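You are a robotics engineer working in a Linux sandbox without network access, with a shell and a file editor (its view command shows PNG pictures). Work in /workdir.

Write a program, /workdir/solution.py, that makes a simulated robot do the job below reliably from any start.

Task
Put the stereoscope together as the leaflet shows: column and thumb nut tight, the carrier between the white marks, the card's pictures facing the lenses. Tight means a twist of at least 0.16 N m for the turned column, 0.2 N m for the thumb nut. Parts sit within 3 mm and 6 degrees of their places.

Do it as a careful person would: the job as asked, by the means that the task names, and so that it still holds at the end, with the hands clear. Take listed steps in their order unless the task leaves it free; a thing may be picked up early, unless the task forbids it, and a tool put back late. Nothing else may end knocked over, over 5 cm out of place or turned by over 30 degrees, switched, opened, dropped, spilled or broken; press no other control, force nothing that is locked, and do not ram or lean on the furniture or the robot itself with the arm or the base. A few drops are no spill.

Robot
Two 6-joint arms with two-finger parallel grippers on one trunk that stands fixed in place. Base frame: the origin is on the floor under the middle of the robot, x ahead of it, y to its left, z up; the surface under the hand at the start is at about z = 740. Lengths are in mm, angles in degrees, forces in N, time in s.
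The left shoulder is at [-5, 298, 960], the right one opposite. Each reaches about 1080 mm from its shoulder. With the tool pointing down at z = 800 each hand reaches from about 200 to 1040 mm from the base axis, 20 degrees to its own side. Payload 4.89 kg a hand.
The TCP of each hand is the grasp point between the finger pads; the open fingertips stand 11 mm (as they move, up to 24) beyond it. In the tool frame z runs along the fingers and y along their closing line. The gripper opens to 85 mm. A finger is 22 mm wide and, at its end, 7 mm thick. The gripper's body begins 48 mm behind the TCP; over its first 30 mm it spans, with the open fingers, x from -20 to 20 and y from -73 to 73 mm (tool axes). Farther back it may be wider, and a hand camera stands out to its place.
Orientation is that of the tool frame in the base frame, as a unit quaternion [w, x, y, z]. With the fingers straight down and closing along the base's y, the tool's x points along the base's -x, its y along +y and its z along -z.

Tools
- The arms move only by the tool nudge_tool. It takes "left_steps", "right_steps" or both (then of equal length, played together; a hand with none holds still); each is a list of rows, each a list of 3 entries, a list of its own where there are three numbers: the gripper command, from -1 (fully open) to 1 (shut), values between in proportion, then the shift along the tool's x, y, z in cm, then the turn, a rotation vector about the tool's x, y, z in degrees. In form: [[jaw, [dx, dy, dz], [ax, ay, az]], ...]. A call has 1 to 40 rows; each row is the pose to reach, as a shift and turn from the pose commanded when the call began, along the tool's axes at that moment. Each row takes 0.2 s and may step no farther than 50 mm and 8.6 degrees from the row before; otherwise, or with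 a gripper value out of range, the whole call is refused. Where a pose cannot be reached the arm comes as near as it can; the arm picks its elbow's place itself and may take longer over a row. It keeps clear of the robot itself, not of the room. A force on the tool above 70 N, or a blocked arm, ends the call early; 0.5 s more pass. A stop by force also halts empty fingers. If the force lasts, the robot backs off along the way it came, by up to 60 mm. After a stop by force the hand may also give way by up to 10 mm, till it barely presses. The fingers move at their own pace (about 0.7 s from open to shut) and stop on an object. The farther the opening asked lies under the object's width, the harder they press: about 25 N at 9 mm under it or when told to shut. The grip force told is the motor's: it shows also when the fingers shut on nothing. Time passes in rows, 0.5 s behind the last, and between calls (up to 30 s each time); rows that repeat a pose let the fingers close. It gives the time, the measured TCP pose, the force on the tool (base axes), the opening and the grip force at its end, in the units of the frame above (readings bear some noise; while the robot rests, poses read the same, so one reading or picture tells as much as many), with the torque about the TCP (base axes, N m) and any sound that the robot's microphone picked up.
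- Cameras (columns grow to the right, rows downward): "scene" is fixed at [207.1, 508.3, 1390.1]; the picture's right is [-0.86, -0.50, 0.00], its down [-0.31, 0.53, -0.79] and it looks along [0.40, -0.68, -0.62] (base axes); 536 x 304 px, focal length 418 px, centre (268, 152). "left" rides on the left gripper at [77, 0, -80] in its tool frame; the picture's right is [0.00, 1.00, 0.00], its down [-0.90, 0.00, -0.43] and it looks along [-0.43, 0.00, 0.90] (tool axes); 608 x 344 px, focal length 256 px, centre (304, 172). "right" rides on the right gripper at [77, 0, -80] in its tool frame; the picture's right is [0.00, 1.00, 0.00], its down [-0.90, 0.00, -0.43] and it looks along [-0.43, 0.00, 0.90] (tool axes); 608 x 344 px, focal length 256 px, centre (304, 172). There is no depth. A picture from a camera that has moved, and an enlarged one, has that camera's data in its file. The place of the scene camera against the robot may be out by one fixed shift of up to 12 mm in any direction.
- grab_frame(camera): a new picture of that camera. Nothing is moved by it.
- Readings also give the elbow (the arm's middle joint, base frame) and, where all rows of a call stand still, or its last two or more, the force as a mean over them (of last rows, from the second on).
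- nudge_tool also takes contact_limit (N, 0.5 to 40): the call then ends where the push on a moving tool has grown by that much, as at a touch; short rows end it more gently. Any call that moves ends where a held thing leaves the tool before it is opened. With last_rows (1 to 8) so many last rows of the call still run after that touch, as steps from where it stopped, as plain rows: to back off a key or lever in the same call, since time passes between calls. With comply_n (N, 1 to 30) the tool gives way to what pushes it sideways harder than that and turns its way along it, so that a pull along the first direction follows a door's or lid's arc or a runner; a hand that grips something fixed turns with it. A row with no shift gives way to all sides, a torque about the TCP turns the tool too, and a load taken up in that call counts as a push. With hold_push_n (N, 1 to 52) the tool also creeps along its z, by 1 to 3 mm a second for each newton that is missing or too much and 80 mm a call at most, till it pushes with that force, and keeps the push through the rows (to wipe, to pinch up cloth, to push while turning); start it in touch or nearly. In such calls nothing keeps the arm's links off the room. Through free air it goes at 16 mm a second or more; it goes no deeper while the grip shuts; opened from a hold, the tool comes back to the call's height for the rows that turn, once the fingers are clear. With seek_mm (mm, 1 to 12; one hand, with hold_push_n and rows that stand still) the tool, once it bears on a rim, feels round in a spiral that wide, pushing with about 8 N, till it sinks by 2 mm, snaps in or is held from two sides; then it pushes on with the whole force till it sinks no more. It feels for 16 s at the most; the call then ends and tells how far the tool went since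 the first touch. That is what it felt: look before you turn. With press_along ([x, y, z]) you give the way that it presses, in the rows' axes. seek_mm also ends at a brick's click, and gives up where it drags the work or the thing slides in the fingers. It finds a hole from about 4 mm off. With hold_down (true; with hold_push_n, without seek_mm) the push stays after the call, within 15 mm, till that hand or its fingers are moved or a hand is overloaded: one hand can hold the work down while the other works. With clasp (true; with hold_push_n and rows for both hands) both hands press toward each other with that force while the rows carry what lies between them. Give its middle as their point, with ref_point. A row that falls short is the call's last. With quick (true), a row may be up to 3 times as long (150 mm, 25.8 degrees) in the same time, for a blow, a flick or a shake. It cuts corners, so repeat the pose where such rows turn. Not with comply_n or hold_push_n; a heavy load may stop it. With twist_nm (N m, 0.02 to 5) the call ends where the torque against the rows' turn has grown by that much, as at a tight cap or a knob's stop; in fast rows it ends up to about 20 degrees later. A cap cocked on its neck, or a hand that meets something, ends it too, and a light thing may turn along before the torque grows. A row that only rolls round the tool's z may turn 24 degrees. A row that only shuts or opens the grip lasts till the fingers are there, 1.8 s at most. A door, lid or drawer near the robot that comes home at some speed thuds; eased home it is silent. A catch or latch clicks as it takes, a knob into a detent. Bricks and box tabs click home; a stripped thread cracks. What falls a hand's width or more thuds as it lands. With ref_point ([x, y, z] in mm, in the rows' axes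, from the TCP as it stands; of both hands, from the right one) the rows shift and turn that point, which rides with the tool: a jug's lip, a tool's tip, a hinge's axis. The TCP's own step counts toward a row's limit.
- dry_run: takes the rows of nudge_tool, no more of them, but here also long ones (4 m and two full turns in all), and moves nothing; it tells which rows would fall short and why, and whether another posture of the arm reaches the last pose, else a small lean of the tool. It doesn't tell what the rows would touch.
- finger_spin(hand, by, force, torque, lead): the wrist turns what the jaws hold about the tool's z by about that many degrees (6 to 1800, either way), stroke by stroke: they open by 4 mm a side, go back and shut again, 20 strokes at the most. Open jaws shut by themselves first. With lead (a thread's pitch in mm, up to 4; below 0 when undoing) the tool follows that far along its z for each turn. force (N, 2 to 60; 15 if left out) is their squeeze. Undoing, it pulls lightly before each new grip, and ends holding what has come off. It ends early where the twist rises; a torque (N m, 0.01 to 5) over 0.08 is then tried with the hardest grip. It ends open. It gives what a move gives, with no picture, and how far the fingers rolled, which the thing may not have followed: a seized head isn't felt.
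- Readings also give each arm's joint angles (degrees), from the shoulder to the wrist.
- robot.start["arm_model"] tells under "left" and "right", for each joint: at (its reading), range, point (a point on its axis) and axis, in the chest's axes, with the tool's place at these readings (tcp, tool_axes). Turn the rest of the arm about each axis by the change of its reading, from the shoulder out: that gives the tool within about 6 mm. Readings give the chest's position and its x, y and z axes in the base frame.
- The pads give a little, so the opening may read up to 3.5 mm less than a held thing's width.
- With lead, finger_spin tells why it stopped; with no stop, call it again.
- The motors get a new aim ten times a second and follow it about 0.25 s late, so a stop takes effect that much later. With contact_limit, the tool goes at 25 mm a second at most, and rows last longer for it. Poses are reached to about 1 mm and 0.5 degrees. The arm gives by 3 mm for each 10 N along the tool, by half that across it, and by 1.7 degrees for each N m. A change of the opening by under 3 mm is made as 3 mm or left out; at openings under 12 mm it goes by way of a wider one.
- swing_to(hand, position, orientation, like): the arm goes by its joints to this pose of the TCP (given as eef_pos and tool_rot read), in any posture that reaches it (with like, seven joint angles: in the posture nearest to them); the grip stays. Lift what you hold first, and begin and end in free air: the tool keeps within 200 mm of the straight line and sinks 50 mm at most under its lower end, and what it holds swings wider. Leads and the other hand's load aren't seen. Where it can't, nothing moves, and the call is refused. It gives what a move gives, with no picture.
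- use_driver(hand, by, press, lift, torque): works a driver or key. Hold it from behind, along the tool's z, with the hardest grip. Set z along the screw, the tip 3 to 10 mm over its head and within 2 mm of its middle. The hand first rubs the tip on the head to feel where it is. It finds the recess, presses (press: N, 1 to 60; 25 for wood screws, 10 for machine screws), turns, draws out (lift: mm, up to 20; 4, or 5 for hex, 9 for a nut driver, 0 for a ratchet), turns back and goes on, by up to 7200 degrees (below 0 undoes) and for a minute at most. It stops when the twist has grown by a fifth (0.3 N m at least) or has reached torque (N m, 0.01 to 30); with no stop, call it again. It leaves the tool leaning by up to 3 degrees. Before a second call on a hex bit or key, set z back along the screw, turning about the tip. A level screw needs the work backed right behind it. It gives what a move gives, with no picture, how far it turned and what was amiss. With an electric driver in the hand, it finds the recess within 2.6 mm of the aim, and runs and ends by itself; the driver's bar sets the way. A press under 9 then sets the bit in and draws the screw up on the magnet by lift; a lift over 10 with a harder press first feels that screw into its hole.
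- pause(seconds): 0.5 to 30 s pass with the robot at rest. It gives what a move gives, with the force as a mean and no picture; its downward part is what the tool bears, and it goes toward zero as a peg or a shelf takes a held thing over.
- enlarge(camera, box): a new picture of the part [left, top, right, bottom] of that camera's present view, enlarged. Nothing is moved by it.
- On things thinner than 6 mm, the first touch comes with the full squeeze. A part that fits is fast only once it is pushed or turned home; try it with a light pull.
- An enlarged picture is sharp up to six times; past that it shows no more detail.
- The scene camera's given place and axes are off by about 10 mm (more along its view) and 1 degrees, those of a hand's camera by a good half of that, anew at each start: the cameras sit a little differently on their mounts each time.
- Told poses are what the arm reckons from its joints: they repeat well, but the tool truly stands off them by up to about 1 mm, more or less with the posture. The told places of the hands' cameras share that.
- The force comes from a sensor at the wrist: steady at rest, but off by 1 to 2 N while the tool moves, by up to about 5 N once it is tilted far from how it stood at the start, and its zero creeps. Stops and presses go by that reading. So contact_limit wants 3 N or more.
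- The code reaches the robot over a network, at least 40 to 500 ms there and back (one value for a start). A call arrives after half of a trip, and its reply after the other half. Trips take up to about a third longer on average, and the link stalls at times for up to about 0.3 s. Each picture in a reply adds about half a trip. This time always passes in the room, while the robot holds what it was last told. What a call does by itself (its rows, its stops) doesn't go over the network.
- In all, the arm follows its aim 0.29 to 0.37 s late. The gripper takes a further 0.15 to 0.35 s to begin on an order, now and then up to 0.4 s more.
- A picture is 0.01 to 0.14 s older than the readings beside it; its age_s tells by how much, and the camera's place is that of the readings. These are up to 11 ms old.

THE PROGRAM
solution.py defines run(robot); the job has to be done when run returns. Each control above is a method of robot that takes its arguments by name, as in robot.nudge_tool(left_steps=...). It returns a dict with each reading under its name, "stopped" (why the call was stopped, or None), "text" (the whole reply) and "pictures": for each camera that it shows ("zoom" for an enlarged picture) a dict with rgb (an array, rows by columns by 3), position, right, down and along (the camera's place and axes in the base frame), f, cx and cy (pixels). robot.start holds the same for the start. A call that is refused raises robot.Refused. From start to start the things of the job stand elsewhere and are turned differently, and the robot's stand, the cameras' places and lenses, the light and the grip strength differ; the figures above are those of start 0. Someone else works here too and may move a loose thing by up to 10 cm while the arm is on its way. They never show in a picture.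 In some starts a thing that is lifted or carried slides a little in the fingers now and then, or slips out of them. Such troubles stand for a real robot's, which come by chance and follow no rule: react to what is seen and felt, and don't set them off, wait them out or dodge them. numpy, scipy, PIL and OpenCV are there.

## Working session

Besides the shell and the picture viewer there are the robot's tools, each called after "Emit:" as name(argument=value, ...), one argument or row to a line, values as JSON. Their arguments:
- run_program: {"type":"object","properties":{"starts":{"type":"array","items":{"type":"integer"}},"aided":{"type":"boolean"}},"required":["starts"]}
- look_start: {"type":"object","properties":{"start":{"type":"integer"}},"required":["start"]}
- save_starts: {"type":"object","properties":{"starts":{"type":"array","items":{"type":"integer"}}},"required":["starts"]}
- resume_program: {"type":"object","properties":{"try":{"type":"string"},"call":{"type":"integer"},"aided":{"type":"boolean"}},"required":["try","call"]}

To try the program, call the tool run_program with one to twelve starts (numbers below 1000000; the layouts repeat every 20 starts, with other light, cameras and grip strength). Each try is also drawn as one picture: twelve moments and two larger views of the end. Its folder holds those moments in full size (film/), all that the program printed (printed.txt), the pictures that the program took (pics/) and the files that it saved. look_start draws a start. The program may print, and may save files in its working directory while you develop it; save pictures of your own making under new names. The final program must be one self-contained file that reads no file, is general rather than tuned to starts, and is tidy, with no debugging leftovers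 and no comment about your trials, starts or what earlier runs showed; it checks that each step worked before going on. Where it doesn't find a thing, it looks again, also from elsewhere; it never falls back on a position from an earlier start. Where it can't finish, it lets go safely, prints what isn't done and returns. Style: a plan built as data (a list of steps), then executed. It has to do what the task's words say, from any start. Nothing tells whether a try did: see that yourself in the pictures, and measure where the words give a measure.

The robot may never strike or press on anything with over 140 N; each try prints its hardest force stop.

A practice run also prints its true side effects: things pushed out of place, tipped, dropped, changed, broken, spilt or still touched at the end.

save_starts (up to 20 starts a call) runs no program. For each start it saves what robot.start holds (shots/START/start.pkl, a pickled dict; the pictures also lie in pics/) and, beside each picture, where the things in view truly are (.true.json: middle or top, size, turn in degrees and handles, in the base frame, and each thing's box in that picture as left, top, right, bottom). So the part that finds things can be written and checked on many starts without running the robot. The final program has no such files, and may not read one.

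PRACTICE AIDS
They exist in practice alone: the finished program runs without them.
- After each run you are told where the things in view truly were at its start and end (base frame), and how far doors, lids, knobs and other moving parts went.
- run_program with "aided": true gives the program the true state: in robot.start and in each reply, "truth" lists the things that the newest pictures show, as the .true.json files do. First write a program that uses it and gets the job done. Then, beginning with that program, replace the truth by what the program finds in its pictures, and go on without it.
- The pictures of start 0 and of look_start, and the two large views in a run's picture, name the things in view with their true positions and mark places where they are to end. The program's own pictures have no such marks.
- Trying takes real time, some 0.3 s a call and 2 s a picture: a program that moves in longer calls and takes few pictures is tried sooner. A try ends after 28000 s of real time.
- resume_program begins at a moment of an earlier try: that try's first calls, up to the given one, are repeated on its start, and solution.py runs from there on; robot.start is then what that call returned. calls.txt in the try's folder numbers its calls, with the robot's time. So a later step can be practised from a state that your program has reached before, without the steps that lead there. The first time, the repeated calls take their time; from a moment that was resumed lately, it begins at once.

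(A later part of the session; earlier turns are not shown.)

```bash
cd /workdir; ls; ls dev dev/src; wc -l dev/src/*.py dev/*.py; cat dev/src/00* dev/src/10_geom.py dev/src/15_parts.py
```

```text
dev
pics
runs
shots
solution.py
start0
dev:
_all.py
base.py
cal0.pkl
cal1.pkl
dims.py
e1.py
e2.py
e3.py
e4.py
e5.py
e6.py
fake.py
harness.py
log.sh
mk.py
mont.py
ortho.py
ov.py
ov0.png
ov1.png
ov2.png
ov3.png
ov4.png
r1.py
src
t.png
t1.py
t2.png
t2.py
t3.png
t3.py
t4.py
t5.py
tools.py

dev/src:
10_geom.py
15_parts.py
20_vision.py
25_hand.py
40_room.py
50_job.py
   243 dev/src/10_geom.py
   130 dev/src/15_parts.py
   190 dev/src/20_vision.py
   221 dev/src/25_hand.py
   154 dev/src/40_room.py
   183 dev/src/50_job.py
  1110 dev/_all.py
    36 dev/base.py
    58 dev/dims.py
    35 dev/e1.py
    25 dev/e2.py
    28 dev/e3.py
     9 dev/e4.py
    18 dev/e5.py
    71 dev/e6.py
   170 dev/fake.py
    69 dev/harness.py
    12 dev/mk.py
    19 dev/mont.py
    19 dev/ortho.py
    22 dev/ov.py
     6 dev/r1.py
    18 dev/t1.py
    37 dev/t2.py
    21 dev/t3.py
    13 dev/t4.py
    11 dev/t5.py
    35 dev/tools.py
  2963 total
"""Assembles the stereoscope as its leaflet shows. Lengths are in mm, angles in degrees, poses 4 x 4 matrices."""
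import copy
import functools
import itertools
from dataclasses import dataclass, field, replace

import cv2
import numpy as np
from scipy import ndimage
from scipy.linalg import block_diag
from scipy.spatial import ConvexHull
from scipy.spatial.distance import cdist
from scipy.spatial.transform import Rotation

# ----------------------------------------------------------------------------------------------------------------
# Poses
# ----------------------------------------------------------------------------------------------------------------

TABLE = 740.0
UP = np.array([0.0, 0.0, 1.0])
inv = np.linalg.inv
norm = np.linalg.norm


def frame(position=(0, 0, 0), axes=np.eye(3)):
    pose = np.eye(4)
    pose[:3, :3], pose[:3, 3] = axes, position
    return pose


def shift(x=0.0, y=0.0, z=0.0):
    return frame((x, y, z))


def turn(x=0.0, y=0.0, z=0.0):
    return frame(axes=Rotation.from_rotvec([x, y, z], degrees=True).as_matrix())


def from_vector(v):
    """The pose of a shift and a rotation vector."""
    return shift(*v[:3]) @ turn(*v[3:])


def to_vector(pose):
    return np.r_[pose[:3, 3], Rotation.from_matrix(pose[:3, :3]).as_rotvec(degrees=True)]


def apply(pose, points):
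    return np.asarray(points, float) @ pose[:3, :3].T + pose[:3, 3]


def unit(v):
    return v / np.maximum(norm(v, axis=-1, keepdims=True), 1e-9)


def angle(a, b):
    return float(np.degrees(np.arccos(np.clip(unit(a) @ unit(b), -1, 1))))


def heading(v):
    return float(np.degrees(np.arctan2(v[1], v[0])))


def gap(a, b):
    """The distance and the angle between two poses."""
    v = to_vector(inv(a) @ b)
    return norm(v[:3]), norm(v[3:])


def between(a, b, step=45.0, swing=8.0):
    """Evenly spaced poses on the straight way from a (left out) to b."""
    v = to_vector(inv(a) @ b)
    count = int(max(1, np.ceil(norm(v[:3]) / step), np.ceil(norm(v[3:]) / swing)))
    return [a @ from_vector(v * i / count) for i in range(1, count + 1)]


# ----------------------------------------------------------------------------------------------------------------
# Shapes
# ----------------------------------------------------------------------------------------------------------------

class Piece:
    """A convex solid of one material."""

    def __init__(self, points, material, bevel=0.0):
        points = np.array(points, float)
        hull = ConvexHull(points)
        self.material, self.bevel = material, bevel
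        self.points = points[hull.vertices]
        self.planes = hull.equations[np.unique(np.round(hull.equations, 3) + 0.0, axis=0, return_index=True)[1]]
        self.triangles, self.normals = points[hull.simplices], hull.equations[:, :3]
        self.edges = [(*points[np.delete(hull.simplices[i], k)], self.normals[i], self.normals[j])
                      for i, neighbours in enumerate(hull.neighbors) for k, j in enumerate(neighbours)
                      if j > i and self.normals[i] @ self.normals[j] < 0.99999]
        self.low, self.high = self.points.min(0), self.points.max(0)
        self.middle = (self.low + self.high) / 2
        self.radius = norm(self.points - self.middle, axis=1).max()

    def distance(self, points):
        """A lower bound of the distance from the solid; below zero inside."""
        return (points @ self.planes[:, :3].T + self.planes[:, 3]).max(-1)

    def hides(self, points, eye):
        """Which of the points the solid hides from the eye."""
        at_points = points @ self.planes[:, :3].T + self.planes[:, 3]
        at_eye = self.planes[:, :3] @ eye + self.planes[:, 3]
        with np.errstate(divide='ignore', invalid='ignore'):
            crossing = at_points / (at_points - at_eye)
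        enter = np.where(at_points > 0, np.where(at_eye > 0, 2.0, crossing), 0.0).max(1)
        leave = np.where((at_points <= 0) & (at_eye > 0), crossing, 1.0).min(1)
        return enter < leave


def box(x, y, z, material, bevel=0.0):
    """A box from its three ranges; a single number stands for a range from minus that to plus that."""
    return Piece(list(itertools.product(*[(-r, r) if np.isscalar(r) else r for r in (x, y, z)])), material, bevel)


def circle(radius, z, x=0.0, y=0.0, sides=32):
    a = np.arange(sides) * 2 * np.pi / sides
    return np.c_[x + radius * np.cos(a), y + radius * np.sin(a), np.full(sides, z)]


def lathe(profile, material, x=0.0, y=0.0, sides=32):
    """A turned solid from (radius, height) pairs."""
    return Piece(np.vstack([circle(r, z, x, y, sides) for r, z in profile]), material)


def painted(points, normal, closed=False):
    """The edges of a line that is drawn on a face."""
    points, normal = np.array(points, float), np.array(normal, float)
    return [(a, b, normal, normal) for a, b in zip(points, np.roll(points, -1, 0))][:None if closed else -1]


class Shape:
    """Convex pieces, with points spread along their edges and over their skin."""

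    def __init__(self, pieces, lines=(), spacing=1.5):
        self.pieces = pieces
        self.corners = np.vstack([p.points for p in pieces])
        self.low, self.high = self.corners.min(0), self.corners.max(0)
        self.middle, self.radius = (self.low + self.high) / 2, norm(self.high - self.low) / 2
        self._spread_edges(lines, spacing)
        self._spread_skin(2 * spacing)

    def distance(self, points, without=None):
        return np.min([p.distance(points) for p in self.pieces if p is not without] + [np.full(len(points), 1e3)], 0)

    def _spread_edges(self, lines, spacing):
        rows = []
        for piece in [None] + self.pieces:
            found = []
            for a, b, left, right in (piece.edges if piece else lines):
                count = int(max(1, round(norm(b - a) / spacing)))
                sharp = not piece or left @ right < 0.85
                found += [np.r_[a + (b - a) * (i + 0.5) / count, unit(b - a), left, right, sharp,
                                piece.bevel if piece and sharp else 0.0] for i in range(count)]
            found = np.array(found).reshape(-1, 14)
            if piece:
                at, left, right = found[:, :3], found[:, 6:9], found[:, 9:12]
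                for probe in (2 * left - right, 2 * right - left, left + right):
                    found[self.distance(at + 0.2 * probe, piece) < 0, 12] = -1
            rows.append(found[found[:, 12] >= 0])
        rows = np.vstack(rows)
        self.at, self.along, self.left, self.right = np.split(rows[:, :12], 4, 1)
        self.sharp, self.bevel = rows[:, 12] > 0, rows[:, 13]

    def _spread_skin(self, spacing):
        chance = np.random.default_rng(0)
        skin, normals, materials = [], [], []
        for piece in self.pieces:
            t = piece.triangles
            area = norm(np.cross(t[:, 1] - t[:, 0], t[:, 2] - t[:, 0]), axis=1) / 2
            picks = chance.choice(len(t), int(area.sum() / spacing ** 2) + 4, p=area / area.sum())
            points = np.einsum('nk,nkd->nd', chance.dirichlet([1, 1, 1], len(picks)), t[picks])
            bare = self.distance(points + 0.2 * piece.normals[picks], piece) > 0
            skin.append(points[bare])
            normals.append(piece.normals[picks][bare])
            materials += [piece.material] * int(bare.sum())
        self.skin, self.skin_normals, self.skin_materials = np.vstack(skin), np.vstack(normals), np.array(materials)

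    def hides(self, points, eye):
        covered = np.zeros(len(points), bool)
        rays = eye - points
        lengths = np.maximum((rays ** 2).sum(1), 1e-9)

        def passing(thing):
            offsets = thing.middle - points
            nearest = np.clip((offsets * rays).sum(1) / lengths, 0, 1)
            return ((offsets - nearest[:, None] * rays) ** 2).sum(1) < thing.radius ** 2

        for piece in self.pieces if passing(self).any() else ():
            near = ~covered & passing(piece)
            if near.any():
                covered[near] = piece.hides(points[near], eye)
        return covered

    def outline(self, eye):
        """The edge points that show from the eye: their places, directions, numbers, and which lie on a contour."""
        sight = unit(eye - self.at)
        left, right = (self.left * sight).sum(1), (self.right * sight).sum(1)
        contour = left * right < 0
        index = np.flatnonzero(contour | (self.sharp & (left > 0.08) & (right > 0.08)))
        outward = unit(self.left[index] + self.right[index])
        index, outward = (a[~self.hides(self.at[index] + 0.25 * outward, eye)] for a in (index, outward))
        across = unit(np.cross(self.along[index], sight[index]))
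        across *= np.sign((across * outward).sum(1))[:, None]
        rounded = np.where(contour[index, None], across, outward) - self.left[index] - self.right[index]
        return self.at[index] + self.bevel[index, None] * rounded, self.along[index], index, contour[index]


@dataclass(eq=False)
class Body:
    """A shape at a pose."""
    shape: Shape
    pose: np.ndarray
    kind: str = ''

    @property
    def middle(self):
        return apply(self.pose, self.shape.middle)

    def clearance(self, balls):
        """The least distance from balls (rows of x, y, z, radius), as far as it is under 40 mm."""
        points, radii, least = apply(inv(self.pose), balls[:, :3]), balls[:, 3], 40.0
        near = norm(np.clip(points, self.shape.low, self.shape.high) - points, axis=1) - radii < least
        points, radii = points[near], radii[near]
        for piece in self.shape.pieces if len(points) else ():
            boxed = norm(np.clip(points, piece.low, piece.high) - points, axis=1) - radii
            near = boxed < least
            if near.any():
                least = min(least, np.maximum(piece.distance(points[near]) - radii[near], boxed[near]).min())
        return least


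def hidden(points, eye, screens):
    """Which of the points the bodies hide from the eye."""
    covered = np.zeros(len(points), bool)
    for body in screens:
        back = inv(body.pose)
        covered |= body.shape.hides(apply(back, points), apply(back, eye))
    return covered


# ----------------------------------------------------------------------------------------------------------------
# The parts. Each has its origin in the middle of its underside, z up and x along the rail, from the hood to the card.
# ----------------------------------------------------------------------------------------------------------------

SIDES = (-1, 1)
HOOD_X, BOARD_X, FIN_X, CARRIER_X = -118.0, -85.0, -53.0, 100.0
PINS = [(x, side * 9.0) for x in (HOOD_X, BOARD_X) for side in SIDES] + [(FIN_X + side * 10, 0) for side in SIDES]
LENS_Y = 31.0


def mirrored(low, high):
    return [(low, high), (-high, -low)]


def oval(x, half_width, half_height):
    a = np.arange(40) * 2 * np.pi / 40
    c, s = np.cos(a).round(9), np.sin(a).round(9)
    return np.c_[np.full(40, x), half_width * np.sign(c) * abs(c) ** 0.55, 37 + half_height * np.sign(s) * abs(s) ** 0.55]


def make_shapes():
    foot = Shape([lathe([(59.5, 0), (59.5, 11), (51, 16), (21, 24)], 'iron', sides=48),
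                  lathe([(19, 24), (18, 26)], 'iron'),
                  lathe([(4, 26), (4, 37), (3.2, 38)], 'steel', sides=16)], spacing=2.0)
    column = Shape([lathe([(18.3, 0), (18.3, 7), (13, 13)], 'wood'),
                    lathe([(13, 13), (13, 16), (16, 29), (16, 51), (10.7, 78)], 'wood'),
                    lathe([(10.7, 78), (15, 86), (15, 94)], 'wood'),
                    lathe([(3.8, 94), (3.8, 117), (3, 118)], 'brass', sides=16)])
    marks = [line for x in (79, 81, 119, 121) for line in painted([(x, -15, 12), (x, 15, 12)], UP)]
    rail = Shape([box((-140, 160), 16, (0, 12), 'wood', 0.5)]
                 + [lathe([(2.3, 12), (2.3, 19), (1.3, 22)], 'brass', x, y, 12) for x, y in PINS],
                 marks + painted(circle(4.5, 12, sides=16), UP, True), spacing=2.0)
    nut = Shape([lathe([(13.3, 3), (13.3, 13), (12.5, 14)], 'brass'), lathe([(9, 0), (9, 3)], 'brass')],
                painted(circle(4.2, 14, sides=16), UP, True))
    hood = Shape([Piece(np.vstack([oval(x, 61, 24.5) for x in (-17.5, 23.5)]), 'tin'),
                  Piece(np.vstack([oval(x, 61, 24.5) for x in (-23.5, -17.5)]), 'felt'),
                  box(20, 20, (0, 13), 'wood', 0.5)], spacing=2.0)
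    board = Shape([box(10.5, 60, (0, 12), 'wood', 0.5), box(7, 60, (12, 20), 'wood', 0.5),
                   box(7, 13.5, (20, 74), 'wood', 0.5)]
                  + [box(7, y, (20, 74), 'wood', 0.5) for y in mirrored(48.5, 60)]
                  + [box(x, y, (20, 74), 'wood', 0.3) for x in mirrored(3.5, 7)
                     for y in mirrored(13.5, 17.5) + mirrored(44.5, 48.5)])
    window = [circle(12.8, 0, sides=24)[:, [2, 0, 1]] + (side * 3, 0, 19) for side in SIDES]
    lens = Shape([box(3, 17, (0, 66), 'brass', 0.5)],
                 [line for ring, side in zip(window, SIDES) for line in painted(ring, (side, 0, 0), True)])
    arch = [(side * (7 + 12 * np.cos(a)), y, 48 + 12 * np.sin(a))
            for side in SIDES for y in (-3, 3) for a in np.linspace(0, np.pi / 2, 7)]
    fin = Shape([box(19, 9, (0, 12), 'wood', 0.5),
                 Piece(arch + list(itertools.product((-19, 19), (-3, 3), [12])), 'wood', 0.5)])
    clip = [(1.5, 24), (4.4, 24), (4.4, 58), (4, 58), (1.5, 50)]
    carrier = Shape([box(11, 96, (12, 24), 'wood', 0.8)]
                    + [box(19, y, (0, 12), 'wood', 0.8) for y in mirrored(17, 24)]
                    + [Piece([(side * x, y, z) for x, z in clip for y in ys], 'brass')
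                       for side in SIDES for ys in mirrored(79.5, 85.5)]
                    + [box(4, y, (24, 46), 'brass') for y in mirrored(91, 94)], spacing=2.0)
    card = Shape([box(0.8, 89, (0, 89), 'card')], spacing=2.5)
    holder = Shape([box(52, 98, (0, 16), 'beech')], spacing=3.0)
    leaflet = Shape([Piece([(x, side * 210, z) for side in SIDES for x, z in ((0, 0), (153, 265), (193, 0))], 'paper')],
                    spacing=8.0)
    return dict(leaflet=leaflet, foot=foot, column=column, rail=rail, nut=nut, hood=hood, board=board,
                lens=lens, fin=fin, carrier=carrier, card=card, holder=holder)


SHAPES = make_shapes()



@dataclass(frozen=True)
class Hold:
    """A way to grip a part: the pads' middle, the closing line, the width there and how far the tips go past it."""
    point: tuple
    closing: tuple
    width: float
    reach: float
    cost: float = 0.0
    leans: tuple = (0, 12, -12, 24, -24, 36, -36)
    fitting: bool = True

    def tool(self, lean, flip):
        """The tool's pose in the part's frame, leaning about the closing line."""
        y = np.array(self.closing, float) * flip
        z = Rotation.from_rotvec(np.array(self.closing, float) * lean, degrees=True).apply(-UP)
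        return frame(self.point + z * (self.reach - fingertip(self.width)), np.c_[np.cross(y, z), y, z])


X, Y = (1, 0, 0), (0, 1, 0)
STEEP = (0, 15, -15, 30, -30, 45, -45, 60, -60)
HOLDS = dict(
    column=[Hold((0, 0, 75), Y, 30, 18, leans=(0,)), Hold((0, 0, 42), Y, 32, 8, 1, STEEP, False)],
    rail=[Hold((x, 0, 8), Y, 32, reach, abs(x - 12) / 60 + (5.5 - reach) / 10)
          for x in (12, 35, -15, 60) for reach in (5.5, 3, 0.5)],
    nut=[Hold((0, 0, 9), Y, 26.5, 5.5, leans=(0,)), Hold((0, 0, 9), Y, 26.5, 2.5, 1, fitting=False)],
    hood=[Hold((0, 0, 60), X, 47, 14)],
    board=[Hold((0, 0, 69), X, 14, reach, (5 - reach) / 5) for reach in (5, 3, 1)]
    + [Hold((0, 0, 60), Y, 35, 8, 1, STEEP, False)],
    lens=[Hold((0, 0, 60), X, 6, reach, (11 - reach) / 30) for reach in (11, 4, 2, 0)],
    fin=[Hold((0, 0, 46), Y, 6, reach, (12 - reach) / 30) for reach in (12, 4)],
    carrier=[Hold((0, y, 19), X, 22, reach, abs(y) / 60 + (4.5 - reach) / 5)
             for y, reach in ((0, 4.5), (0, 2), (42, 4.5), (-42, 4.5))],
    card=[Hold((0, y, 78), X, 1.6, 10, abs(y) / 60) for y in (0, 30, -30)])
TURNS = dict(column=12, nut=12, foot=12, board=2, lens=2, fin=2, carrier=2, holder=2)


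def likenesses(kind):
    """The turns about its upright axis that leave a part looking the same."""
    count = TURNS.get(kind, 1)
    return [turn(z=360 * i / count) for i in range(count)]


@dataclass(frozen=True)
class Step:
    """A step of the leaflet: a part goes down by depth onto its base, where it then sits at seat."""
    part: str
    base: str
    seat: tuple
    depth: float
    twist: float = 0.0


PLAN = [Step('column', 'foot', (0, 0, 26), 12, twist=0.16),
        Step('rail', 'column', (0, 0, 94), 24),
        Step('nut', 'rail', (0, 0, 12), 12, twist=0.2),
        Step('hood', 'rail', (HOOD_X, 0, 12), 10),
        Step('board', 'rail', (BOARD_X, 0, 12), 10),
        Step('lens 1', 'board', (0, LENS_Y, 20), 54),
        Step('lens 2', 'board', (0, -LENS_Y, 20), 54),
        Step('fin', 'rail', (FIN_X, 0, 12), 10),
        Step('carrier', 'rail', (CARRIER_X, 0, 0), 12),
        Step('card', 'carrier', (0, 0, 24), 34)]
cat: 'dev/src/00*': No such file or directory
```

```bash
cd /workdir; cat dev/src/20_vision.py dev/src/25_hand.py
```

```text
# ----------------------------------------------------------------------------------------------------------------
# Pictures, and fitting shapes to their edges
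# ----------------------------------------------------------------------------------------------------------------

CAMERA = frame((77, 0, -80), np.array([[0, 1, 0], [-0.9026, 0, -0.4306], [-0.4306, 0, 0.9026]]).T)
CAMERA[:3, :3] = Rotation.from_matrix(CAMERA[:3, :3]).as_matrix()
DEGREE = np.pi / 180


class Mount:
    """How a hand camera truly sits against its told place."""
    SPREAD = np.array([5.0, 5.0, 5.0, 0.6, 0.6, 0.6])

    def __init__(self):
        self.pose = np.eye(4)


class View:
    """A picture of a hand camera; screens are the bodies that may hide something in it."""

    def __init__(self, picture, tcp, mount, screens=()):
        self.rgb, self.mount, self.screens = picture['rgb'], mount, list(screens)
        axes = Rotation.from_matrix(np.c_[picture['right'], picture['down'], picture['along']]).as_matrix()
        self.tool = frame(tcp, axes @ CAMERA[:3, :3].T)
        self.told = self.tool @ CAMERA
        self.f, self.centre = picture['f'], np.array([picture['cx'], picture['cy']]) - 0.5
        self.size = np.array(self.rgb.shape[1::-1])
        red, green, blue = np.moveaxis(self.rgb.astype(np.float32), 2, 0)
        self.tones = np.dstack([(red + green + blue) / 3, red - green, green - blue])

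    @property
    def pose(self):
        return self.told @ self.mount.pose

    def from_tool(self):
        """The same view in the tool's frame, for things that ride with the tool."""
        view, back = copy.copy(self), inv(self.tool)
        view.told, view.tool = CAMERA, np.eye(4)
        view.screens = [replace(body, pose=back @ body.pose) for body in self.screens]
        return view

    def pixels(self, points):
        local = apply(inv(self.pose), points)
        return self.centre + self.f * local[..., :2] / np.maximum(local[..., 2:], 1e-3)

    def holds(self, pixels, margin=0):
        return ((pixels >= margin) & (pixels <= self.size - 1 - margin)).all(-1)

    def hidden(self, points, owner=None):
        return hidden(points, self.pose[:3, 3], [body for body in self.screens if body is not owner])


def sample(image, pixels):
    flat = pixels.reshape(len(pixels), -1, 2).astype(np.float32)
    values = cv2.remap(image, flat[..., 0], flat[..., 1], cv2.INTER_LINEAR, borderMode=cv2.BORDER_REPLICATE)
    return values.reshape(pixels.shape[:-1] + image.shape[2:])


class Trace:
    """The picture's edges across one body's outline in one view, and how the outline moves with the poses."""
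    STEPS, PEAKS = 24, 4

    def __init__(self, view, body, reach):
        to_camera = inv(view.pose) @ body.pose
        at, along, index, contour = body.shape.outline(inv(to_camera)[:3, 3])
        local, tangent = apply(to_camera, at), along @ to_camera[:3, :3].T
        depth = np.maximum(local[:, 2:], 1e-3)
        pixels = view.centre + view.f * local[:, :2] / depth
        course = tangent[:, :2] - local[:, :2] / depth * tangent[:, 2:]
        keep = view.holds(pixels, 4) & (norm(course, axis=1) > 0.2)
        keep[keep] = ~view.hidden(apply(body.pose, at[keep]), body)
        self.count = int(keep.sum())
        if not self.count:
            return
        at, local, depth, course = at[keep], local[keep], depth[keep], course[keep]
        self.index, self.contour, self.pixels = index[keep], contour[keep], pixels[keep]
        self.weight = np.minimum(norm(course, axis=1), 1) * np.where(self.contour, 1.0, 0.5)
        self.scale = view.f / float(np.median(depth))
        course = unit(course)
        self.normal = np.c_[-course[:, 1], course[:, 0]]
        lever = np.c_[self.normal, -(self.normal * local[:, :2] / depth).sum(1)] * view.f / depth / self.scale
        self.by_mount = -np.c_[lever, np.cross(local, lever) * DEGREE]
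        lever = lever @ to_camera[:3, :3]
        self.by_pose = np.c_[lever, np.cross(at, lever) * DEGREE]
        self._find_edges(view, course, reach)

    def _find_edges(self, view, course, reach):
        step = max(0.5, reach * self.scale / self.STEPS)
        steps = np.arange(-self.STEPS - 4, self.STEPS + 5) * step
        aside = np.array([-1, -0.5, 0, 0.5, 1]) * np.clip(0.7 * self.scale, 1.5, 5)
        tones = cv2.GaussianBlur(view.tones, (0, 0), step / 2) if step > 1 else view.tones
        grid = (self.pixels[:, None, None] + steps[:, None, None] * self.normal[:, None, None]
                + aside[:, None] * course[:, None, None])
        profile = sample(tones, grid).mean(2)
        width = max(1.0, 1.0 / step)
        slope = ndimage.gaussian_filter1d(profile, width, axis=1, order=1) * width * 2.5
        level = ndimage.uniform_filter1d(profile[..., 0], 9, axis=1) + 25
        strength = np.sqrt((slope ** 2) @ np.array([1.0, 2.0, 2.0])) / level
        before, middle, after = strength[:, 3:-5], strength[:, 4:-4], strength[:, 5:-3]
        self.step = step / self.scale
        self.response = middle / (middle + 0.15)
        peaks = np.where((middle > before) & (middle >= after), middle, 0)
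        best = np.argsort(-peaks, 1)[:, :self.PEAKS]
        before, middle, after, peaks = (np.take_along_axis(a, best, 1) for a in (before, middle, after, peaks))
        fine = np.clip(0.5 * (before - after) / np.minimum(before - 2 * middle + after, -1e-6), -0.5, 0.5)
        self.offsets = (best - self.STEPS + fine) * self.step
        self.strengths = peaks ** 2 / (peaks ** 2 + 0.12 ** 2)

    def match(self, moved, tolerance):
        """For an outline moved by so much: each point's distance from its edge, and how far to trust that."""
        misses = self.offsets - moved[:, None]
        likely = self.strengths * np.exp(-0.5 * (misses / tolerance) ** 2)
        total = likely.sum(1)
        return (likely * misses).sum(1) / (total + 1e-9), self.weight * np.minimum(total, 1)


def outer(spread, axes):
    """The stiffness that holds a pose within a spread, which is given along and about other axes than its own."""
    change = np.zeros((6, 6))
    change[:3, :3] = change[3:, 3:] = axes[:3, :3]
    change[:3, 3:] = np.cross(axes[:3, 3], axes[:3, :3].T).T * DEGREE
    return change.T @ np.diag(1 / np.array(spread, float) ** 2) @ change


@dataclass
class Guess:
    """A body to be fitted to its views. It lies within spread of its present pose, along and about the given axes."""
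    body: Body
    views: list
    spread: tuple
    axes: np.ndarray = None

    def __post_init__(self):
        self.pose = self.body.pose.copy()
        self.axes = frame(self.body.middle) if self.axes is None else self.axes
        self.stiffness = outer(self.spread, inv(self.axes) @ self.pose)

    def search(self, reach, swing, freedoms=(0, 1, 5)):
        """Moves the body to the best place on a grid of two shifts and a turn, numbered as in spread."""
        traces = [t for t in (Trace(view, self.body, 1.6 * reach) for view in self.views) if t.count]
        shifts = np.linspace(-reach, reach, 21)
        swings = np.linspace(-swing, swing, 11) if swing else [0]
        grid = np.zeros((21 * 21 * len(swings), 6))
        grid[:, freedoms] = list(itertools.product(shifts, shifts, swings))
        axes = inv(self.body.pose) @ self.axes
        turns = grid[:, 3:] @ axes[:3, :3].T
        moves = np.c_[grid[:, :3] @ axes[:3, :3].T + np.cross(axes[:3, 3], turns) * DEGREE, turns]
        scores = -1e-6 * (grid ** 2).sum(1)
        for t in traces:
            some = np.arange(0, t.count, 1 + t.count // 200)
            places = np.clip(np.rint(moves @ t.by_pose[some].T / t.step).astype(int) + t.STEPS, 0, 2 * t.STEPS)
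            scores += t.response[some, places] @ t.weight[some] * t.count / len(some)
        self.body.pose = self.body.pose @ axes @ from_vector(grid[scores.argmax()]) @ inv(axes)


def fit(guesses, reaches=(3.0, 1.5, 1.0), mount=None):
    """Fits bodies, and a camera's mount if one is given, to the edges in their views.

    Returns for each body the share of its outline that lies on edges.
    """
    free = [g.body for g in guesses] + ([mount] if mount else [])
    priors = [g.pose for g in guesses] + ([np.eye(4)] if mount else [])
    stiffness = block_diag(*[g.stiffness for g in guesses], *([np.diag(mount.SPREAD ** -2)] if mount else []))
    for reach in reaches:
        traces = [(k, Trace(view, g.body, reach)) for k, g in enumerate(guesses) for view in g.views]
        traces = [(k, t) for k, t in traces if t.count]
        strain = np.concatenate([to_vector(inv(prior) @ thing.pose) for prior, thing in zip(priors, free)])
        change = np.zeros(len(strain))
        for narrowing in (0.6, 0.45, 0.35, 0.25, 0.2, 0.2):
            matrix, pull = stiffness.copy(), -stiffness @ (strain + change)
            for k, t in traces:
                columns = np.r_[6 * k:6 * k + 6, 6 * len(guesses):len(strain)]
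                slopes = np.c_[t.by_pose, t.by_mount] if mount else t.by_pose
                misses, trust = t.match(slopes @ change[columns], max(reach * narrowing, 0.7 / t.scale))
                weighed = slopes.T * trust / (0.6 ** 2 + (1.5 / t.scale) ** 2)
                matrix[np.ix_(columns, columns)] += weighed @ slopes
                pull[columns] += weighed @ misses
            change += np.linalg.solve(matrix, pull)
        for k, thing in enumerate(free):
            thing.pose = thing.pose @ from_vector(change[6 * k:6 * k + 6])
    return [edge_share(g.body, g.views) for g in guesses]


def edge_share(body, views):
    """The share of a body's visible outline that lies on edges of the pictures."""
    traces = [t for t in (Trace(view, body, 1.0) for view in views) if t.count]
    found = sum(t.match(np.zeros(t.count), max(0.5, 1.0 / t.scale))[1].sum() for t in traces)
    return float(found / (sum(t.weight.sum() for t in traces) + 5))


# ----------------------------------------------------------------------------------------------------------------
# The gripper and the arm
# ----------------------------------------------------------------------------------------------------------------

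WIDEST = 85.0
DOWN = turn(y=180)
STICKING = np.array([0.6, 0.6, 0.6, 0.3, 0.3, 0.4])


def fingertip(opening):
    """How far the fingertips stand beyond the TCP."""
    return 11 + 0.955 * (np.sqrt(57.15 ** 2 - (opening / 2 - 5.1) ** 2) - 43.2)


def pad_shape(opening):
    half, tip = opening / 2 + 0.1, fingertip(opening)
    profile = [(10.85, tip - 37), (10.85, tip - 3), (9.95, tip - 0.9), (7.85, tip)]
    pads = [Piece([(a * x, side * y, z) for a in SIDES for y in (half, half + 6.8) for x, z in profile], 'pad')
            for side in SIDES]
    return Shape(pads, spacing=1.0)


@functools.cache
def finger_shape(opening):
    """The fingers and their links, as far as they block the camera's view."""
    half, tip = opening / 2, fingertip(opening)
    pieces = []
    for side in SIDES:
        pieces += [box(11.5, (side * (half - 0.3), side * (half + 8)), (tip - 38, tip + 0.7), 'pad'),
                   box(8.5, (side * (half + 7), side * (half + 15)), (tip - 38, tip - 4), 'pad'),
                   Piece([(a * x, side * y, z) for a in SIDES for x, y, z in (
                       (15, half, tip - 38), (15, half + 17, tip - 34), (15, half + 36, tip - 42),
                       (15, 76, -66), (20, half, tip - 44), (20, 5, -78))], 'pad')]
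    return Shape(pieces, spacing=50)


def row_of_balls(a, b, radius, count):
    return np.c_[np.linspace(a, b, count), np.full(count, radius)]


@functools.cache
def hand_balls(opening):
    """Balls (x, y, z, radius) in the tool frame that cover the gripper and its camera."""
    half, tip = opening / 2, fingertip(opening)
    knuckle = (half + 26, tip - 44)
    rows = [row_of_balls((x, half + y, tip - (1 if abs(x) < 9 else 2)), (x, half + y, tip - 36), 1, 11)
            for x in (-10, -7, -3.5, 0, 3.5, 7, 10) for y in (1, 6)]
    rows += [row_of_balls((x, half + 10, tip - 9), (x, half + 10, tip - 37), 4, 6) for x in (-3.5, 3.5)]
    rows += [row_of_balls((x, half + 8, tip - 43), (x, *knuckle), 7, 3) for x in (-8, 0, 8)]
    rows += [row_of_balls((x, *knuckle), (x, 60 + opening / 20, -64), 8, 5) for x in (-7, 7)]
    rows += [row_of_balls((x, half + 8, tip - 46), (x, 13, -75), 7, 5) for x in (-13, 0, 13)]
    rows += [[(0, 0, -63, 15), (0, 18, -63, 15), (0, 25, -85, 20), (0, 50, -78, 14), (-40, 12, -90, 20),
              (-40, 12, -110, 20), (90, 5, -92, 22), (62, 0, -110, 12), (0, 0, -135, 45), (0, 0, -175, 45)]]
    balls = np.vstack(rows)
    return np.vstack([balls, balls * (1, -1, 1, 1)])


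def placed(pose, balls):
    return np.c_[apply(pose, balls[:, :3]), balls[:, 3]]


class Trouble(Exception):
    """A step did not go as it should."""


class Link:
    """The robot and its newest readings."""

    def __init__(self, robot):
        self.robot, self.readings = robot, dict(robot.start)

    def call(self, control, **arguments):
        try:
            reply = getattr(self.robot, control)(**arguments)
        except self.robot.Refused as refusal:
            raise Trouble(f'{control} was refused: {refusal}') from refusal
        self.readings.update(reply)
        return reply


class Arm:
    """One arm with its gripper and its camera."""
    UPPER, FORE, SIDEWAYS, WRIST, TOOL = 425.0, 392.2, 134.0, 100.0, 242.0
    ROLL = 168.0

    def __init__(self, link, side):
        self.link, self.side, self.mount = link, side, Mount()
        self.mirror = np.array([1, -1 if side == 'left' else 1, 1])
        self.base = np.add(link.readings['chest position'], link.readings['arm_model'][side]['point'][0])
        self.aim, self.commanded = WIDEST, self.pose
        self.held, self.grip = None, np.eye(4)

    @property
    def pose(self):
        w, x, y, z = self.link.readings[self.side + '_tool_rot']
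        return frame(self.link.readings[self.side + '_eef_pos'], Rotation.from_quat([x, y, z, w]).as_matrix())

    @property
    def opening(self):
        return float(np.clip(self.link.readings[self.side + '_opening'], 0, WIDEST + 0.5))

    @property
    def force(self):
        return np.array(self.link.readings[self.side + '_wrist_force'])

    @property
    def twist(self):
        """The torque that works against a clockwise turn of a tool that points down."""
        return self.link.readings[self.side + '_ft_torque'][2]

    def _wrist(self, position, z):
        """The wrist's middle, the normal of the arm's plane and the last link but one, as on a right arm."""
        z = z * self.mirror
        wrist = (position - self.base) * self.mirror - self.TOOL * z
        bearing = np.arctan2(wrist[1], wrist[0]) - np.arcsin(self.SIDEWAYS / max(norm(wrist[:2]), self.SIDEWAYS))
        inward = np.array([-np.sin(bearing), np.cos(bearing), 0])
        return wrist, inward, unit(np.cross(z, inward))

    def roll(self, pose):
        """The last joint's angle at a pose."""
        link = self._wrist(pose[:3, 3], pose[:3, 2])[2]
        x, z = pose[:3, 0] * self.mirror, pose[:3, 2] * self.mirror
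        return float(np.degrees(np.arctan2(np.cross(-link, x) @ z, -link @ x)))

    def rolled(self, position, z, roll):
        """The pose with that position, tool axis and angle of the last joint."""
        link = self._wrist(position, z)[2]
        x = -(link * np.cos(roll * DEGREE) + np.cross(z * self.mirror, link) * np.sin(roll * DEGREE)) * self.mirror
        return frame(position, np.c_[x, np.cross(z, x), z])

    def links(self, pose):
        """Balls that cover the arm at a pose, or None where the pose is beyond its joints."""
        wrist, inward, link = self._wrist(pose[:3, 3], pose[:3, 2])
        z, ahead = pose[:3, 2] * self.mirror, np.cross(inward, UP)
        joint = wrist - self.WRIST * link - (self.SIDEWAYS - 7) * inward
        along, span = joint @ ahead, np.hypot(joint @ ahead, joint[2])
        if not (240 < span < 806 and along > 130 and abs(z @ inward) < 0.94 and abs(self.roll(pose)) < self.ROLL):
            return None
        lean = np.arctan2(along, joint[2]) - np.arccos(
            (self.UPPER ** 2 + span ** 2 - self.FORE ** 2) / (2 * self.UPPER * span))
        elbow = self.UPPER * (np.sin(lean) * ahead + np.cos(lean) * UP) + 7 * inward
        if not -55 < heading((link @ ahead, link[2])) + heading((joint[2] - elbow[2], along - elbow @ ahead)) < 200:
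            return None
        balls = np.vstack([row_of_balls(138 * inward, elbow + 131 * inward, 60, 7),
                           row_of_balls(elbow, elbow + 65 * inward, 62, 2), row_of_balls(elbow, joint, 46, 8),
                           row_of_balls(joint - 8 * inward, joint + 127 * inward - 15 * link, 50, 4),
                           row_of_balls(wrist - 55 * link, wrist, 48, 2),
                           row_of_balls(wrist - 15 * z, wrist + 45 * z, 50, 2)])
        return np.c_[balls[:, :3] * self.mirror + self.base, balls[:, 3]]

    def swing(self, a, b, step=44.0, swing=7.0):
        """Poses from a (left out) to b along a line, on which the last joint turns evenly."""
        rolls = self.roll(a), self.roll(b)
        rough = norm(b[:3, 3] - a[:3, 3]) / step, abs(rolls[1] - rolls[0]) / swing, gap(a, b)[1] / swing
        for count in itertools.count(int(max(1, *np.ceil(rough)))):
            shares = np.arange(1, count + 1) / count
            poses = [self.rolled(a[:3, 3] + (b[:3, 3] - a[:3, 3]) * s, unit(a[:3, 2] + (b[:3, 2] - a[:3, 2]) * s),
                                 rolls[0] + (rolls[1] - rolls[0]) * s) for s in shares]
            if count > 150 or all(gap(p, q)[1] < swing + 1 for p, q in zip([a] + poses, poses)):
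                return poses

    def play(self, poses, opening=None, **options):
        """Takes the tool through the poses, one to a row; returns the last reply."""
        self.aim = self.aim if opening is None else float(np.clip(opening, 0, WIDEST))
        poses = list(poses)
        while True:
            moves = [to_vector(inv(self.commanded) @ pose) for pose in poses[:40]]
            moves = list(itertools.takewhile(lambda v: norm(v[3:]) < 165, moves))
            reply = self.send(moves, **options)
            if not reply['stopped'] and 'hold_push_n' not in options:
                miss = to_vector(inv(poses[len(moves) - 1]) @ self.pose)
                self.commanded = self.pose @ inv(from_vector(np.clip(0.65 * miss, -STICKING, STICKING)))
            poses = poses[len(moves):]
            if reply['stopped'] or not poses:
                return reply

    def send(self, moves, **options):
        """One call of rows, each a shift and a rotation vector from the commanded pose."""
        rows = [[1 - 2 * self.aim / WIDEST, (v[:3] / 10).tolist(), v[3:].tolist()] for v in np.array(moves, float)]
        reply = self.link.call('nudge_tool', **{self.side + '_steps': rows}, **options)
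        sunk = 0 if reply['stopped'] else 0.45 * options.get('hold_push_n', 0)
        self.commanded = self.pose @ shift(z=sunk)
        return reply

    def slide(self, goal, step=20.0, rest=1, **options):
        """Moves straight to a pose nearby."""
        return self.play(between(self.pose, goal, step, 5.0) + [goal] * rest, **options)

    def settle(self, goal, point=np.eye(4)):
        """Corrects the pose until a point that rides with the tool is where the goal puts it."""
        for _ in range(2):
            distance, twist = gap(self.pose @ point, goal @ point)
            if distance < 0.6 and twist < 0.6:
                break
            self.play([shift(1.5, 1.5, 1.5) @ goal] * 2 + [goal] * 2)

    def set_fingers(self, opening):
        self.aim, commanded = opening, self.commanded
        self.send([np.zeros(6)])
        self.commanded = commanded

    def picture(self, screens, points=None):
        """A new view, enlarged to the given points if there are any."""
        if points is None:
            picture = self.link.call('grab_frame', camera=self.side)['pictures'][self.side]
        else:
            picture = self.link.call('enlarge', camera=self.side, box=self._window(points))['pictures']['zoom']
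        view = View(picture, self.pose[:3, 3], self.mount, screens)
        view.screens.append(Body(finger_shape(round(self.opening)), view.tool))
        return view

    def _window(self, points):
        whole = self.link.robot.start['pictures'][self.side]
        size = np.array(whole['rgb'].shape[1::-1])
        local = apply(inv(self.pose @ CAMERA @ self.mount.pose), points)
        pixels = np.clip((whole['cx'], whole['cy']) + whole['f'] * local[:, :2] / np.maximum(local[:, 2:], 20), 0, size)
        half = size / 2 * np.clip(((np.ptp(pixels, axis=0) + 8) / size).max(), 1 / 6, 0.9)
        middle = np.clip((pixels.min(0) + pixels.max(0)) / 2, half, size - half)
        return np.rint(np.r_[middle - half, middle + half]).astype(int).tolist()
```

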